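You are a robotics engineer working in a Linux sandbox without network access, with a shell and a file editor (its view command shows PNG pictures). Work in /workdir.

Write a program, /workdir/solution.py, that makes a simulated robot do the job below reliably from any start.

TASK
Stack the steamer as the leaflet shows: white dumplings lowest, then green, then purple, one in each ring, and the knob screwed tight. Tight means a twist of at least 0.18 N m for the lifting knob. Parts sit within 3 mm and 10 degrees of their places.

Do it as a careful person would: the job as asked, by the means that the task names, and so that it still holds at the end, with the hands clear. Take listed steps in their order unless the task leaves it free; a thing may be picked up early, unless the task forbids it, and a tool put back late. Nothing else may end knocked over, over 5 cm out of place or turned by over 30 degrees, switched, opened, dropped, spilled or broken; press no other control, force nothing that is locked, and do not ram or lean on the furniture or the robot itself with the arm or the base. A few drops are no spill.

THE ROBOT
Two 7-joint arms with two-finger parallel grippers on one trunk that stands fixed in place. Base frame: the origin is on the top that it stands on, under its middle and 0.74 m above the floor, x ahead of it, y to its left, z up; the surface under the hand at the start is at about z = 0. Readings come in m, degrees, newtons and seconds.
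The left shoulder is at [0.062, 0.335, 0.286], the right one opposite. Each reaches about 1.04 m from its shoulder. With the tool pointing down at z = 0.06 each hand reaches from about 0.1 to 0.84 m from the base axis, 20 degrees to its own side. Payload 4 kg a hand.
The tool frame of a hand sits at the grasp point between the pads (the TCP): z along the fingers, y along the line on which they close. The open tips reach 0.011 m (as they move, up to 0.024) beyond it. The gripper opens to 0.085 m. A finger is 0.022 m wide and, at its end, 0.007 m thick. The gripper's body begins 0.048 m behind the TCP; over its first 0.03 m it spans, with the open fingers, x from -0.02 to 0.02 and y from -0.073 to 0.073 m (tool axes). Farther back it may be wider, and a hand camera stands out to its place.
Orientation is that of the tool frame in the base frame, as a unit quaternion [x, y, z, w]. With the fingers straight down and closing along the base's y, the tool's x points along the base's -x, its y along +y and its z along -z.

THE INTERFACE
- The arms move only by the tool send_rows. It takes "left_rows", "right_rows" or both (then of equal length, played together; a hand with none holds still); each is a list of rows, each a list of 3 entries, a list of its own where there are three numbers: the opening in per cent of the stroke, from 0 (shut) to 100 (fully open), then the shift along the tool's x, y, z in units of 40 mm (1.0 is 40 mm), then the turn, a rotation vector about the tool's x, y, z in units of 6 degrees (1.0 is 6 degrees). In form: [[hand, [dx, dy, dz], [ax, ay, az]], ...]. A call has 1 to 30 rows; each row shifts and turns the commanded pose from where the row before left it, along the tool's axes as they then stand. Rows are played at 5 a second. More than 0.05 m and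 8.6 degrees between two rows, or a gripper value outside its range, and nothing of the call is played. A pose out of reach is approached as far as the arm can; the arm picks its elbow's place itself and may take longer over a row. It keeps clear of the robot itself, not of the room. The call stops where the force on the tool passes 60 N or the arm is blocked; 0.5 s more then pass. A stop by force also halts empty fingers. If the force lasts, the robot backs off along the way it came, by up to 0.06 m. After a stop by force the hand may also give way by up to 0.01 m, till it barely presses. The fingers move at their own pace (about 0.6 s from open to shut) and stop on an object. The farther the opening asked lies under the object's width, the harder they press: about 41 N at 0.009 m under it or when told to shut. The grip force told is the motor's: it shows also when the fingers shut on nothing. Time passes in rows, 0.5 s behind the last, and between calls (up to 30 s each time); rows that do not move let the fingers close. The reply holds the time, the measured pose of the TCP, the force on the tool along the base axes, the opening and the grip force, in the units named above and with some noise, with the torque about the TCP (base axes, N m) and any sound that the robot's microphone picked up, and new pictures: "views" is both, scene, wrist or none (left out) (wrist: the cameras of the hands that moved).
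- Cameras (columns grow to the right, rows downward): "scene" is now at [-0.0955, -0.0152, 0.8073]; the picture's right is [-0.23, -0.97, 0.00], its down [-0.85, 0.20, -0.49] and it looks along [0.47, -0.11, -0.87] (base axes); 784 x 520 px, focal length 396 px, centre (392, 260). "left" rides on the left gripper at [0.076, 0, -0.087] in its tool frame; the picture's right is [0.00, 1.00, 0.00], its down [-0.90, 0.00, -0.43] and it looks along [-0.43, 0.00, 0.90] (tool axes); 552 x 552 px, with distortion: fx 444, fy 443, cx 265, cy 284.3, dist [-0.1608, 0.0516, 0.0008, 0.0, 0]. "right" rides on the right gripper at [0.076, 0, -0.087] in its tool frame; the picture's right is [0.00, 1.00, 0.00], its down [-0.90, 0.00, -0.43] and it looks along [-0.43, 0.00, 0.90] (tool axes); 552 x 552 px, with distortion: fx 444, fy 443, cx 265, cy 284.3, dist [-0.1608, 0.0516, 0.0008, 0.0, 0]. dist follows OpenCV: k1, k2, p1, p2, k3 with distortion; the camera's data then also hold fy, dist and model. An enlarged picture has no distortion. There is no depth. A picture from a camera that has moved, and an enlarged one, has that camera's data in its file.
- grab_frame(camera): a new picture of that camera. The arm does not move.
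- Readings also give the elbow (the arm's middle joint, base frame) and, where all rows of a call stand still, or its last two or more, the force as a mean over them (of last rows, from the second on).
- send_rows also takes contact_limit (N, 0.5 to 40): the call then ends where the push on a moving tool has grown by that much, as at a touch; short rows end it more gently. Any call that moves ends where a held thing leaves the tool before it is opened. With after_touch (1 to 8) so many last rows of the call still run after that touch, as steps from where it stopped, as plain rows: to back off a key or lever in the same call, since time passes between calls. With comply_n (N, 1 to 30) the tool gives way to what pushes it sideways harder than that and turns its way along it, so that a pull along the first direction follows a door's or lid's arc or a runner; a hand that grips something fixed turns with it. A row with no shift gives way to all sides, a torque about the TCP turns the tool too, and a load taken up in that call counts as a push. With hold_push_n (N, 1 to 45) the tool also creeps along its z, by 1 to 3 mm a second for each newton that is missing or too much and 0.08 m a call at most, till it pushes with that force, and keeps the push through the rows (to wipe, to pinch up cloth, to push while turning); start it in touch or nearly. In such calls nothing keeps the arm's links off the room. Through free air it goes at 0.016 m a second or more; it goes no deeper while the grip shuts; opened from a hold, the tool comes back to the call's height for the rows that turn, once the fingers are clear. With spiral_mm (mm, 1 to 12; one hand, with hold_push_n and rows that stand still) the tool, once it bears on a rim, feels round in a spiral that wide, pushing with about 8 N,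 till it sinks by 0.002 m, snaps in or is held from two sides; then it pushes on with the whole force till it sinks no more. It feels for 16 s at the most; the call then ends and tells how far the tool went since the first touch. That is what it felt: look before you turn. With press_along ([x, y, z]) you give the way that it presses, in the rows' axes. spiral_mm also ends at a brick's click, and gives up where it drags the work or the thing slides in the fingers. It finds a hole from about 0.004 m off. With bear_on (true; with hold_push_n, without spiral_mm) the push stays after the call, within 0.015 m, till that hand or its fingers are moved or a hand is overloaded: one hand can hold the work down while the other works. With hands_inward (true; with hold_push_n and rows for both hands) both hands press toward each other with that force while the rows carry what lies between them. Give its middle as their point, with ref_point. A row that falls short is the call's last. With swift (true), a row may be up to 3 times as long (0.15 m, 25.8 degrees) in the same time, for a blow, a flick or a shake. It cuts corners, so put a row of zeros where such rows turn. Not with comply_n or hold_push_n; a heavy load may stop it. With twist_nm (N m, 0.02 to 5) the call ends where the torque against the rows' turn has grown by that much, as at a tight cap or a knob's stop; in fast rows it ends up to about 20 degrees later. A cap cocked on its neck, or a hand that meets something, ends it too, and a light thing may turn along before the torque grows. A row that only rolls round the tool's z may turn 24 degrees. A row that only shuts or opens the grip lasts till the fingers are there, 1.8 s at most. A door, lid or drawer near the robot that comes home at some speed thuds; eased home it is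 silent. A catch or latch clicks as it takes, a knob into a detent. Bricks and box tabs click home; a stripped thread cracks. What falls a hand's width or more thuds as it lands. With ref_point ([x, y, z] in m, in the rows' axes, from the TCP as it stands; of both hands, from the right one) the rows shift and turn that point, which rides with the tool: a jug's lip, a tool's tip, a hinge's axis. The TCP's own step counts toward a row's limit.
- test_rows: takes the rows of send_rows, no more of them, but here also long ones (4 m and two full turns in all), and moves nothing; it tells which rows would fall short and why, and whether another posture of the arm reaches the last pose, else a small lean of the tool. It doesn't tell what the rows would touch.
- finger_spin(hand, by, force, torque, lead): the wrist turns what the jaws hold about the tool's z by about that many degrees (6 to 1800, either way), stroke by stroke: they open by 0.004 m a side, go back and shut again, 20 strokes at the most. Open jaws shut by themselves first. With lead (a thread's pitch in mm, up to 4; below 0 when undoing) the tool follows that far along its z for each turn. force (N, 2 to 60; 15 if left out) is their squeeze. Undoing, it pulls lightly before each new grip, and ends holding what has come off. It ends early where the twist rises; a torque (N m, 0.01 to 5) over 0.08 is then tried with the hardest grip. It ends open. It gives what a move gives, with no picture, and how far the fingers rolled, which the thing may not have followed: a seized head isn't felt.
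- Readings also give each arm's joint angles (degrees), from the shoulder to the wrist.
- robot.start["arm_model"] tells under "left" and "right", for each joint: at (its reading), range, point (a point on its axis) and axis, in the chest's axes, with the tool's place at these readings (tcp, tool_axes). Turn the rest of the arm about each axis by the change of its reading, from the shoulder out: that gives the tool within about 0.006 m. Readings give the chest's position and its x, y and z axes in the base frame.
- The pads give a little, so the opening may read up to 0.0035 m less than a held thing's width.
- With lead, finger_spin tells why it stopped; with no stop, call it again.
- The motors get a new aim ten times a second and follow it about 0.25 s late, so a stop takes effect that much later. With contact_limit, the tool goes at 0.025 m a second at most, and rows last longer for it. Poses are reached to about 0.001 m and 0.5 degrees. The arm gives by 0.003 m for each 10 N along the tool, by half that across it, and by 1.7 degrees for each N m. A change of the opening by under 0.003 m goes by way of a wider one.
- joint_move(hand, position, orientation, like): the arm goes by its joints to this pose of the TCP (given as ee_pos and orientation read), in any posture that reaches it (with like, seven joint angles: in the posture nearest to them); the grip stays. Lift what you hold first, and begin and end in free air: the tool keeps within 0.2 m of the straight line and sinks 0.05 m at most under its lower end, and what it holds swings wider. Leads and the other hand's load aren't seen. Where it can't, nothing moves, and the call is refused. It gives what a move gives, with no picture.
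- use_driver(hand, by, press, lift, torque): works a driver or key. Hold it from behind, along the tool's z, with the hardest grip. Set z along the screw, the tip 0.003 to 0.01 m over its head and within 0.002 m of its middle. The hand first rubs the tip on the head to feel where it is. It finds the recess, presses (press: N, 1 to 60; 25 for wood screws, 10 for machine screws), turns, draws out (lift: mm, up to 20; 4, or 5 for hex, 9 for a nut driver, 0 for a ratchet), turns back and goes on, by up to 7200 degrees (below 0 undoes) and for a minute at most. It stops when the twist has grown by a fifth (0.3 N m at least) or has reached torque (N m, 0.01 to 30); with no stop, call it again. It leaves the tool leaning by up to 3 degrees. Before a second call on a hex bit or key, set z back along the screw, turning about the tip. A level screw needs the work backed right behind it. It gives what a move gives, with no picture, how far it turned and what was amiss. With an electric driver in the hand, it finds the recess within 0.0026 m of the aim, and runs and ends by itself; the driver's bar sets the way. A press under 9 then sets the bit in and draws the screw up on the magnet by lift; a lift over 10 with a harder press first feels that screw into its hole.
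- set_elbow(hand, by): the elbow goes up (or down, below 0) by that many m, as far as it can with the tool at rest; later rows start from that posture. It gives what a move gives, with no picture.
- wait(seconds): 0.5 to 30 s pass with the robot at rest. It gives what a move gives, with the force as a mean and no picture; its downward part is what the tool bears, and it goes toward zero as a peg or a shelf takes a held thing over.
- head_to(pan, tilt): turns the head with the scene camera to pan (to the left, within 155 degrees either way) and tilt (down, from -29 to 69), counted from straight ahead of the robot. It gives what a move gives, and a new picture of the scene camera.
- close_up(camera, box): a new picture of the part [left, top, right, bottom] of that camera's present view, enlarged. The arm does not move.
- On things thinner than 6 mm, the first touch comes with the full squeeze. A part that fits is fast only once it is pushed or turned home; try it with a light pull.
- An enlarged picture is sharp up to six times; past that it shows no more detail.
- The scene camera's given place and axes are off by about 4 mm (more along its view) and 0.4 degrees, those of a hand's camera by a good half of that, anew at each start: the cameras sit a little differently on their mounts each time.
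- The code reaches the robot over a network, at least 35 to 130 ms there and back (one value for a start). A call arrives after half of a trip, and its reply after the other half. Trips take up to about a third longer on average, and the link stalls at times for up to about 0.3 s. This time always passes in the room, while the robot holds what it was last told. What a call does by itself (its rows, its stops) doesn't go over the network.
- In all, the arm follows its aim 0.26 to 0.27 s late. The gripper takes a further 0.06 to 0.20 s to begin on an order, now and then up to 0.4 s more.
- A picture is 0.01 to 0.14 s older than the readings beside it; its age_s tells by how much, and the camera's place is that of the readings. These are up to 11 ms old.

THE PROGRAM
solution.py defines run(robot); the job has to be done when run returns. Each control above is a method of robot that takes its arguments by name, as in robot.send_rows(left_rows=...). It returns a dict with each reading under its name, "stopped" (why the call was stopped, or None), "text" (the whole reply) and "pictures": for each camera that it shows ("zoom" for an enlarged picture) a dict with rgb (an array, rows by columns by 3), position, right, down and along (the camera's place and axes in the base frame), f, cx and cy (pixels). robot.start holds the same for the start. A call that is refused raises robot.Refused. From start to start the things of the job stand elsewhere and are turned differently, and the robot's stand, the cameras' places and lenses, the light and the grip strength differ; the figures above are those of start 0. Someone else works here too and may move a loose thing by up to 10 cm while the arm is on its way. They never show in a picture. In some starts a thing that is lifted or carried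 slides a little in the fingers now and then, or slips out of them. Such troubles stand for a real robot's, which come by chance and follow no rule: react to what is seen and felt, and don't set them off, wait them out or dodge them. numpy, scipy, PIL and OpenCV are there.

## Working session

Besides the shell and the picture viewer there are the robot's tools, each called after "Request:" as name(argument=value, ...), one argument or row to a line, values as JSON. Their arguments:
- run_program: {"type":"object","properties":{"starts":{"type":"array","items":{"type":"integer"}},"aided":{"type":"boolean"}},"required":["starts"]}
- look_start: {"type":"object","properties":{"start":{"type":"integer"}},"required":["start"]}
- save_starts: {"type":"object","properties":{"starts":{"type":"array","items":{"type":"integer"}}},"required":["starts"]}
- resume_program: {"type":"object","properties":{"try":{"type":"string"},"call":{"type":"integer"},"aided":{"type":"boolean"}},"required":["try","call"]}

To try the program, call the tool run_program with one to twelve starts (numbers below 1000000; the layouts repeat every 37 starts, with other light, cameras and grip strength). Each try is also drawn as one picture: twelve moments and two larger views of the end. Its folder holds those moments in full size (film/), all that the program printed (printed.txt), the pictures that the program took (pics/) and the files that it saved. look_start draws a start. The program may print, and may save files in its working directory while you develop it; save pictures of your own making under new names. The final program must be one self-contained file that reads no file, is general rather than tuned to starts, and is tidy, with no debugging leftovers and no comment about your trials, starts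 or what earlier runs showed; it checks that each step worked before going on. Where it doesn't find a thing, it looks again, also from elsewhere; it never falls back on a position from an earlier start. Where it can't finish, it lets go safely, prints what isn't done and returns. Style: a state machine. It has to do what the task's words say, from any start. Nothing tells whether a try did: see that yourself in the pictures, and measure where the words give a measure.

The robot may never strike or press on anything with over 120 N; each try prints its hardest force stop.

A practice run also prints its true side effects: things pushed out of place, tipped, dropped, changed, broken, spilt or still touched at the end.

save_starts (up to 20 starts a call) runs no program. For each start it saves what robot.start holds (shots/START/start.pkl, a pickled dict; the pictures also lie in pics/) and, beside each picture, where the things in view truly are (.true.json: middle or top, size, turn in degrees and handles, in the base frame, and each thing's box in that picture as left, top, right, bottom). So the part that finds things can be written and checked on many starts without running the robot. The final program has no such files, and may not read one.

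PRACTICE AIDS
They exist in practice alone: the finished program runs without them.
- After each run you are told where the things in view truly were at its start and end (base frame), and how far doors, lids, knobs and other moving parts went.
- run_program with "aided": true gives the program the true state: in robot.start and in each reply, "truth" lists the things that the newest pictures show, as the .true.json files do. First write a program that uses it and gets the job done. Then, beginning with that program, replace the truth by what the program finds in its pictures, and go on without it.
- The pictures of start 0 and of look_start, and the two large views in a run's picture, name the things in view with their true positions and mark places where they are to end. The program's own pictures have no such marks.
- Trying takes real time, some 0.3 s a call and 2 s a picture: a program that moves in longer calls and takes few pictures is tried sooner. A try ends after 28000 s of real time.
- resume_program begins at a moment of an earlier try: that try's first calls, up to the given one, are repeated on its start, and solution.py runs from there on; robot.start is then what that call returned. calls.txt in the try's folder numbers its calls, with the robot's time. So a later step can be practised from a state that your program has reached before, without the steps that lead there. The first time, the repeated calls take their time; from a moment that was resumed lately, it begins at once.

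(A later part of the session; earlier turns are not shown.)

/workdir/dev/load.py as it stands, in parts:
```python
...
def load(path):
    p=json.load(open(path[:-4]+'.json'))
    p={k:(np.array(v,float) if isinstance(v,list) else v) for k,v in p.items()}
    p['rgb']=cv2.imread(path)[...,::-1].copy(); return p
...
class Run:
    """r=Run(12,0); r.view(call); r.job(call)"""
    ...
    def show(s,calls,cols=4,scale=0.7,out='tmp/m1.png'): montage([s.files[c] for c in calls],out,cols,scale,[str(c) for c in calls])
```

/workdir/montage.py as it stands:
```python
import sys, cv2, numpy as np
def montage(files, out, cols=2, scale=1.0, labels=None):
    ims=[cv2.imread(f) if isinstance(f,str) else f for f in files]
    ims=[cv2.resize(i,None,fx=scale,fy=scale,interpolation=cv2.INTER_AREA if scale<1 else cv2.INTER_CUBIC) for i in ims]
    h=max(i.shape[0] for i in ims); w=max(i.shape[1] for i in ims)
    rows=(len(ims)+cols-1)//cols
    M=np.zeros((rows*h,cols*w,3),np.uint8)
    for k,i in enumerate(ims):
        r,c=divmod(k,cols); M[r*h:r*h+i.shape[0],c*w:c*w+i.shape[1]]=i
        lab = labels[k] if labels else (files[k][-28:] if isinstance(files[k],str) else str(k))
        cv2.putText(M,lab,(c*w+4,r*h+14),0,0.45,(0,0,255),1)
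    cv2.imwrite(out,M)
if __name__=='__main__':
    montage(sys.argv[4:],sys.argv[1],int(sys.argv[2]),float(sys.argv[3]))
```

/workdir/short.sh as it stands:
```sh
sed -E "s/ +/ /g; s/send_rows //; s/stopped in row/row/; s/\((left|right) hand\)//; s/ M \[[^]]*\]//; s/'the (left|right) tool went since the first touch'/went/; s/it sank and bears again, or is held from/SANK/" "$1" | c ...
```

```bash
cd /workdir; python notable.py 25
```

```text
== 025_start1
   #34 take_stock  | stand [ 0.3478 -0.2225 0. ] -0.8 {'plate': 3, 'white ': 2, 'green ': 3, 'purple': 4, 'sleeve': 3, 'knob': 1}
    [ 65.9] #46 put_aside
   #86 calibrate left plate | T 97 right hand would fall short: row 5, 6 (row 5: joint 6 at its end (1 is at the shoulder); short by 0.021 m and 0.0 degrees; no clear posture reaches the last pose from here; it does with the tool 
   #151 approach right white | sight 154 True [ 0.1423 -0.382 0. ] d [1.1958 7.1434] ('white du', [0.144, -0.382, 0.015], 88.0, 0)
   #178 choose right white | pick right white dumpling [ 0.1422 -0.3718 0. ] grip [-210. 45.] cost 18.1 ASIDE cpu 8.9
   #178 approach right white | sight 181 True [ 0.1447 -0.3811 0. ] d [ 2.4059 -9.2753] ('white du', [0.144, -0.382, 0.015], 88.0, 0)
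   #181 choose right white | pick right white dumpling [ 0.1447 -0.3811 0. ] grip [150. 45.] cost 16.1 ASIDE cpu 7.8
    [ 313.8] #195 put_aside
    [ 545.5] #347 search
   #347 search right green | stand [ 0.3479 -0.2224 0. ] -0.8 {'plate': 1, 'white ': 0, 'green ': 1, 'purple': 4, 'sleeve': 2, 'knob': 1}
   #385 choose right green | pick right green dumpling [ 0.1323 -0.5985 0. ] grip [-30. -20.] cost 12.7 ASIDE cpu 3.2
    [ 622.0] #397 put_aside
   #422 set_in_ring left green | felt None off [-0.0549 0.2365]
   #479 inspect right plate | T 480 right hand would fall short: row 4, 5 (row 4: joint 6 at its end (1 is at the shoulder); short by 0.007 m and 0.0 degrees; no clear posture reaches the last pose from here; it does with the tool
   #589 thread_on right sleeve | felt 25.7 off [ 0.3422 -0.4165]
   #624 screw_tight right knob | knob height 627 0.17870463268706957
   #624 screw_tight right knob | c 690 send_rows right [0.3487, -0.2217, 0.1931] F [-0.8, -1.2, -0.2] M [-0.02, 0.03, 0.03] op 0.0332 22.3 stopped in row 15 (right hand): the torque grew by the amount asked {}
   #624 screw_tight right knob | knob height 702 0.17185832289754327
   #706 finish right knob | The steamer is stacked and its knob is tight.
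   #706 finish right knob | END stacked 19 clock 1142.1
== 025_start14
   #53 thread_on left plate | held 54 True [-3.0504 0.255 1.8966] tilt 0.3 turn -4.0
   #110 approach left white | sight 113 True [ 0.4985 -0.0844 0. ] d [-7.8322 1.6729] ('white du', [0.498, -0.084, 0.015], 106.0, 0)
   #261 set_in_ring left green | felt None off [ 0.4525 -0.7272]
    [ 526.3] #355 recover a part slipped
   #360 approach right sleeve | sight 363 False [0.4726 0.0161 0. ] d [0. 0.] ('spacer s', [0.497, 0.015, 0.01], 87.0, 90)
   #398 thread_on left plate | held 399 True [-2.7949 0.3719 1.842 ] tilt 0.1 turn 0.2
   #423 set_in_ring right purple | felt None off [0.6183 0.3508]
    [ 737.2] #498 search
   #498 search right purple | stand [0.3348 0.0202 0. ] 0.3 {'plate': 0, 'white ': 0, 'green ': 0, 'purple': 0, 'sleeve': 0, 'knob': 1}
    [ 780.0] #528 search
   #528 search right purple | stand [0.3348 0.0202 0. ] 0.3 {'plate': 0, 'white ': 0, 'green ': 0, 'purple': 0, 'sleeve': 0, 'knob': 1}
    [ 849.2] #571 search
   #571 search right purple | stand [0.3348 0.0202 0. ] 0.3 {'plate': 0, 'white ': 0, 'green ': 0, 'purple': 0, 'sleeve': 0, 'knob': 1}
    [ 868.6] #590 search
   #590 search right purple | stand [0.3348 0.0202 0. ] 0.3 {'plate': 0, 'white ': 0, 'green ': 0, 'purple': 0, 'sleeve': 0, 'knob': 1}
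    [ 927.4] #630 search
   #630 search right purple | stand [0.3348 0.0202 0. ] 0.3 {'plate': 0, 'white ': 0, 'green ': 0, 'purple': 0, 'sleeve': 0, 'knob': 1}
    [ 946.9] #649 search
    [ 946.9] #649 give_up
   #649 give_up right purple | Stopped: could not find a sleeve.
   #649 finish right purple | Not done: sleeve, knob.
   #649 finish right purple | END stacked 17 clock 952.9 could not find a sleeve
== 025_start15
   #50 thread_on left plate | felt 3.6 off [-0.009 -0.2427]
   #50 thread_on left plate | felt 3.7 off [-0.0431 -0.1467]
   #248 grasp right green | sight 250 False [ 0.1477 -0.0858 0. ] d [0. 0.] ('green du', [0.196, -0.048, 0.015], 176.0, 0)
   #419 set_in_ring right purple | felt None off [-0.4043 0.1307]
    [ 751.8] #509 recover a part slipped
   #528 set_knob right knob | felt 6.8 off [-0.8381 -0.0728]
   #528 set_knob right knob | c 531 send_rows right [0.3533, -0.0289, 0.2066] F [0.7, -1.0, 0.4] M [0.01, 0.02, -0.02] op 0.0359 27.8 stopped in row 1 (right hand): it sank and bears again, or is held fro {'the right tool went sin
   #536 screw_tight right knob | knob height 539 0.17842056613759538
   #536 screw_tight right knob | c 601 send_rows right [0.353, -0.0286, 0.2003] F [0.1, 1.0, 1.2] M [0.02, 0.0, -0.07] op 0.0333 27.6 stopped in row 11 (right hand): the torque grew by the amount asked {}
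   #536 screw_tight right knob | knob height 611 0.1728603656853564
    [ 948.1] #615 search
   #615 search right knob | stand [ 0.3527 -0.0292 0. ] -2.3 {'plate': 0, 'white ': 0, 'green ': 0, 'purple': 0, 'sleeve': 0, 'knob': 0}
    [1036.9] #669 search
   #669 search right knob | stand [ 0.3527 -0.0292 0. ] -2.3 {'plate': 0, 'white ': 0, 'green ': 0, 'purple': 0, 'sleeve': 0, 'knob': 0}
    [1134.9] #725 search
   #725 search right knob | stand [ 0.3527 -0.0292 0. ] -2.3 {'plate': 0, 'white ': 0, 'green ': 0, 'purple': 0, 'sleeve': 0, 'knob': 0}
    [1232.7] #782 search
   #782 search right knob | stand [ 0.3527 -0.0292 0. ] -2.3 {'plate': 0, 'white ': 0, 'green ': 0, 'purple': 0, 'sleeve': 0, 'knob': 0}
    [1320.4] #835 search
   #835 search right knob | stand [ 0.3527 -0.0292 0. ] -2.3 {'plate': 0, 'white ': 0, 'green ': 0, 'purple': 0, 'sleeve': 0, 'knob': 0}
    [1420.8] #892 search
    [1420.8] #892 give_up
   #892 give_up right knob | Stopped: could not find a sleeve.
   #892 finish right knob | Not done: sleeve, knob.
   #892 finish right knob | END stacked 17 clock 1426.4 could not find a sleeve
== 025_start16
   #87 grasp right white | sight 89 False [ 0.4438 -0.1457 0.004 ] d [0. 0.] ('white du', [0.429, -0.209, 0.019], 74.0, 0)
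   #142 approach right white | sight 149 True [ 0.1534 -0.2099 0. ] d [ 6.9566 -4.7006] ('white du', [0.155, -0.208, 0.015], -131.0, 0)
   #444 inspect right purple | stacked 15 stand [ 0.3636 -0.0158 0. ] 1.4 offs [2.0, 1.3] loose on it []
   #489 inspect right purple | stacked 17 stand [ 0.3646 -0.0164 0. ] 1.5 offs [0.7, 1.5, 1.3, 2.2] loose on it []
   #538 screw_tight left knob | knob height 541 0.17623969948207757
   #538 screw_tight left knob | c 607 send_rows left [0.3644, -0.0165, 0.2011] F [-0.2, -0.9, 0.9] M [0.1, 0.09, -0.16] op 0.0336 40.2 stopped in row 2 (left hand): the torque grew by the amount asked {}
   #538 screw_tight left knob | knob height 614 0.1720522862036243
   #622 finish left knob | The steamer is stacked and its knob is tight.
   #622 finish left knob | END stacked 19 clock 972.8
== 025_start17
   #34 take_stock  | stand [ 0.3409 -0.2214 0. ] 6.6 {'plate': 3, 'white ': 1, 'green ': 4, 'purple': 3, 'sleeve': 3, 'knob': 1}
   #51 thread_on left plate | felt 43.0 off [ 0.1875 -0.2045]
   #62 calibrate left plate | T 73 right hand would fall short: row 5, 6 (row 5: joint 6 at its end (1 is at the shoulder); short by 0.018 m and 0.0 degrees; no clear posture reaches the last pose from here; it does with the tool 
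   #153 inspect right white | stacked 4 stand [ 0.3411 -0.2209 0. ] 6.3 offs [1.3, 0.7, 2.0] loose on it []
   #156 choose right white | pick right white dumpling [ 0.1558 -0.364 0. ] grip [150. 45.] cost 14.9 ASIDE cpu 3.3
   #156 approach right white | sight 159 True [ 0.1624 -0.3719 0. ] d [ 6.6142 -7.8935] ('white du', [0.162, -0.372, 0.015], 172.0, 0)
   #159 choose right white | pick right white dumpling [ 0.1624 -0.3719 0. ] grip [150. 45.] cost 14.2 ASIDE cpu 3.5
    [ 288.7] #173 put_aside
   #177 inspect right white | stacked 4 stand [ 0.341 -0.2212 0. ] 6.3 offs [1.3, 0.6, 2.0] loose on it []
   #331 choose right green | pick right green dumpling [ 0.3213 -0.3441 0.004 ] grip [-90. -20.] cost 30.9 ASIDE cpu 1.6
    [ 558.6] #344 put_aside
   #385 grasp left sleeve | gap 390 left [ 0.302 0.761 0.099 -0.001 0.035 0.182 0.234]
   #385 grasp left sleeve | gap 391 left [ 0.303 0.765 0.099 -0.002 0.033 0.184 0.235]
    [ 684.0] #416 put_aside
   #569 inspect left sleeve | stacked 18 stand [ 0.3407 -0.2212 0. ] 6.5 offs [1.1, 1.0, 2.0, 0.4] loose on it []
   #598 screw_tight left knob | knob height 601 0.17894812812205915
   #598 screw_tight left knob | c 670 send_rows right [0.3405, -0.2207, 0.2003] F [0.2, -0.5, 0.9] M [0.0, 0.03, -0.11] op 0.0347 32.7 stopped in row 5 (right hand): the torque grew by the amount asked {}
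   #598 screw_tight left knob | knob height 682 0.17113760312713142
   #686 finish left knob | The steamer is stacked and its knob is tight.
   #686 finish left knob | END stacked 19 clock 1153.4
== 025_start18
   #34 take_stock  | stand [ 0.3936 -0.1089 0. ] 76.6 {'plate': 3, 'white ': 4, 'green ': 3, 'purple': 4, 'sleeve': 3, 'knob': 1}
   #61 calibrate left plate | T 72 right hand would fall short: row 5, 6 (row 5: joint 6 at its end (1 is at the shoulder); short by 0.029 m and 0.0 degrees; no clear posture reaches the last pose from here; it does with the tool 
   #82 approach right white | sight 86 True [ 0.5387 -0.1383 0. ] d [-1.1394 8.4317] ('white du', [0.538, -0.138, 0.015], 77.0, 0)
   #370 set_in_ring right purple | felt None off [ 0.0254 -0.432 ]
   #489 screw_tight left knob | knob height 492 0.17972897884933292
   #489 screw_tight left knob | c 560 send_rows left [0.3946, -0.1099, 0.1837] F [2.1, 0.0, 0.3] M [-0.02, -0.03, -0.07] op 0.0328 20.0 stopped in row 12 (left hand): the torque grew by the amount asked {}
   #489 screw_tight left knob | c 571 send_rows left [0.3939, -0.1095, 0.1978] F [0.8, 0.0, 0.8] M [-0.19, -0.1, -0.07] op 0.0331 20.1 stopped in row 2 (left hand): the torque grew by the amount asked {}
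   #489 screw_tight left knob | c 580 send_rows left [0.3942, -0.1091, 0.1976] F [0.2, -0.7, 0.5] M [0.17, 0.02, -0.21] op 0.0332 19.5 stopped in row 2 (left hand): the torque grew by the amount asked {}
   #489 screw_tight left knob | c 587 send_rows left [0.394, -0.1099, 0.1945] F [0.9, -1.0, -0.4] M [-0.1, 0.1, 0.02] op 0.033 15.3 stopped in row 2 (left hand): the torque grew by the amount asked {}
   #489 screw_tight left knob | c 595 send_rows left [0.3947, -0.1084, 0.2] F [1.7, -1.4, 0.6] M [0.04, -0.02, -0.23] op 0.0361 19.7 stopped in row 1 (left hand): the torque grew by the amount asked {}
   #489 screw_tight left knob | c 602 send_rows left [0.394, -0.1098, 0.2002] F [1.6, -0.5, -0.2] M [-0.04, -0.07, -0.21] op 0.0357 20.1 stopped in row 1 (left hand): the torque grew by the amount asked {}
   #489 screw_tight left knob | c 611 send_rows left [0.394, -0.1095, 0.1994] F [1.5, -0.9, 0.5] M [-0.01, -0.1, -0.14] op 0.0348 17.6 stopped in row 2 (left hand): the torque grew by the amount asked {}
   #489 screw_tight left knob | knob height 619 0.17293177557400385
   #620 inspect left knob | stacked 16 stand [ 0.3939 -0.1097 0. ] 83.0 offs [1.8, 2.2, 2.2] loose on it [('purple dumpling', 7.3)]
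   #627 choose right purple | pick right purple dumpling [ 0.3894 -0.1625 0.126 ] grip [45. 0.] cost 12.2 ASIDE cpu 2.3
    [ 963.9] #638 put_aside
   #642 inspect right purple | stacked 18 stand [ 0.3949 -0.1094 0. ] 83.0 offs [1.9, 2.2, 2.2] loose on it []
   #665 inspect right purple | stacked 17 stand [ 0.3939 -0.1093 0. ] 83.1 offs [1.9, 2.1, 0.7, 2.2] loose on it []
    [1004.3] #668 search
   #668 search right purple | stand [ 0.3939 -0.1093 0. ] 83.1 {'plate': 0, 'white ': 1, 'green ': 0, 'purple': 0, 'sleeve': 0, 'knob': 0}
    [1044.1] #700 search
   #700 search right purple | stand [ 0.3939 -0.1093 0. ] 83.1 {'plate': 0, 'white ': 1, 'green ': 0, 'purple': 0, 'sleeve': 0, 'knob': 0}
    [1108.3] #742 search
   #742 search right purple | stand [ 0.3939 -0.1093 0. ] 83.1 {'plate': 0, 'white ': 1, 'green ': 0, 'purple': 0, 'sleeve': 0, 'knob': 0}
    [1155.3] #772 search
   #772 search right purple | stand [ 0.3939 -0.1093 0. ] 83.1 {'plate': 0, 'white ': 3, 'green ': 0, 'purple': 0, 'sleeve': 0, 'knob': 0}
    [1252.5] #828 search
   #828 search right purple | stand [ 0.3939 -0.1093 0. ] 83.1 {'plate': 0, 'white ': 3, 'green ': 0, 'purple': 0, 'sleeve': 0, 'knob': 0}
    [1306.6] #865 search
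    [1306.6] #865 give_up
   #865 give_up right purple | Stopped: could not find a sleeve.
   #865 finish right purple | Not done: sleeve, knob.
   #865 finish right purple | END stacked 17 clock 1312.9 could not find a sleeve
== 025_start19
   #106 grasp right white | sight 108 False [ 0.5922 -0.2737 0. ] d [0. 0.] ('white du', [0.639, -0.353, 0.015], -51.0, 0)
   #160 approach right white | sight 167 False [ 0.5155 -0.1874 0.004 ] d [0. 0.] ('purple d', [0.497, -0.222, 0.019], -140.0, 0)
   #404 set_in_ring right purple | felt None off [ 0.57 -0.0233]
   #501 screw_tight left knob | knob height 504 0.17831844206566388
   #501 screw_tight left knob | c 557 send_rows left [0.3648, -0.0201, 0.1947] F [-1.1, 1.3, 0.9] M [0.01, 0.0, 0.02] op 0.0337 28.7 stopped in row 6 (left hand): the torque grew by the amount asked {}
   #501 screw_tight left knob | knob height 567 0.17004120261623598
   #571 finish left knob | The steamer is stacked and its knob is tight.
   #571 finish left knob | END stacked 19 clock 917.5
== 025_start2
   #34 take_stock  | stand [ 0.2965 -0.0505 0. ] 2.2 {'plate': 3, 'white ': 4, 'green ': 3, 'purple': 4, 'sleeve': 3, 'knob': 1}
   #41 grasp left plate | gap 45 left [ 0.268 0.778 0.098 -0.011 0.02 0.075 0.122]
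   #41 grasp left plate | gap 46 left [ 0.269 0.777 0.098 -0.011 0.02 0.076 0.123]
   #121 set_in_ring right white | felt 16.9 off [-1.2061 -0.3152]
   #172 set_in_ring right white | felt 17.8 off [ 0.849 -0.2554]
    [ 288.0] #183 search
   #183 search right white | stand [ 0.2958 -0.0503 0. ] 1.8 {'plate': 2, 'white ': 1, 'green ': 3, 'purple': 4, 'sleeve': 3, 'knob': 1}
    [ 291.7] #187 search
   #187 search right white | stand [ 0.2958 -0.0503 0. ] 1.8 {'plate': 2, 'white ': 1, 'green ': 4, 'purple': 4, 'sleeve': 3, 'knob': 1}
    [ 410.5] #257 search
   #257 search right white | stand [ 0.2956 -0.0506 0. ] 1.8 {'plate': 2, 'white ': 0, 'green ': 4, 'purple': 4, 'sleeve': 3, 'knob': 1}
    [ 484.0] #300 search
   #300 search right white | stand [ 0.2956 -0.0506 0. ] 1.8 {'plate': 2, 'white ': 1, 'green ': 4, 'purple': 4, 'sleeve': 3, 'knob': 1}
   #341 choose right white | pick right white dumpling [ 0.4568 -0.1982 0.004 ] grip [-135. -16.] cost 10.1 cpu 0.9
   #344 grasp right white | sight 346 False [ 0.4535 -0.2018 0.004 ] d [0. 0.] ('purple d', [0.438, -0.295, 0.019], 106.0, 0)
    [ 549.3] #346 search
   #346 search right white | stand [ 0.2956 -0.0506 0. ] 1.8 {'plate': 2, 'white ': 2, 'green ': 4, 'purple': 4, 'sleeve': 3, 'knob': 1}
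   #365 grasp right white | sight 367 False [ 0.452 -0.2023 0.004 ] d [0. 0.] ('purple d', [0.454, -0.101, 0.015], -39.0, 0)
    [ 578.8] #367 search
   #367 search right white | stand [ 0.2956 -0.0506 0. ] 1.8 {'plate': 2, 'white ': 1, 'green ': 4, 'purple': 4, 'sleeve': 3, 'knob': 1}
    [ 651.9] #411 search
   #411 search right white | stand [ 0.2956 -0.0506 0. ] 1.8 {'plate': 2, 'white ': 0, 'green ': 4, 'purple': 4, 'sleeve': 3, 'knob': 1}
    [ 714.0] #450 search
    [ 714.0] #450 give_up
   #450 give_up right white | Stopped: could not find a white dumpling.
   #450 finish right white | Not done: white dumpling, white dumpling, sleeve, plate, green dumpling, green dumpling, green dumpling, green dumpling, sleeve, plate, purple dumpling, purple dumpling, purple dumpling, purple dumpli
   #450 finish right white | END stacked 3 clock 721.7 could not find a white dumpling
```

```bash
cd /workdir; sh short.sh runs/025_start2/printed.txt 175 | sed -n '/#99 /,/#187 search/p' | grep -v "^\[.*\(approach\|choose\)" | head -90; python - <<'EOF'
exec(open('dev/load.py').read())
r=Run(25,2); cs=[c for c in r.calls if 105<c<190]; print(cs); r.show(cs[:15],5,0.55)
EOF
```

```text
[108, 111, 113, 122, 132, 135, 137, 144, 157, 164, 166, 173, 183, 184, 185, 186, 187]
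```

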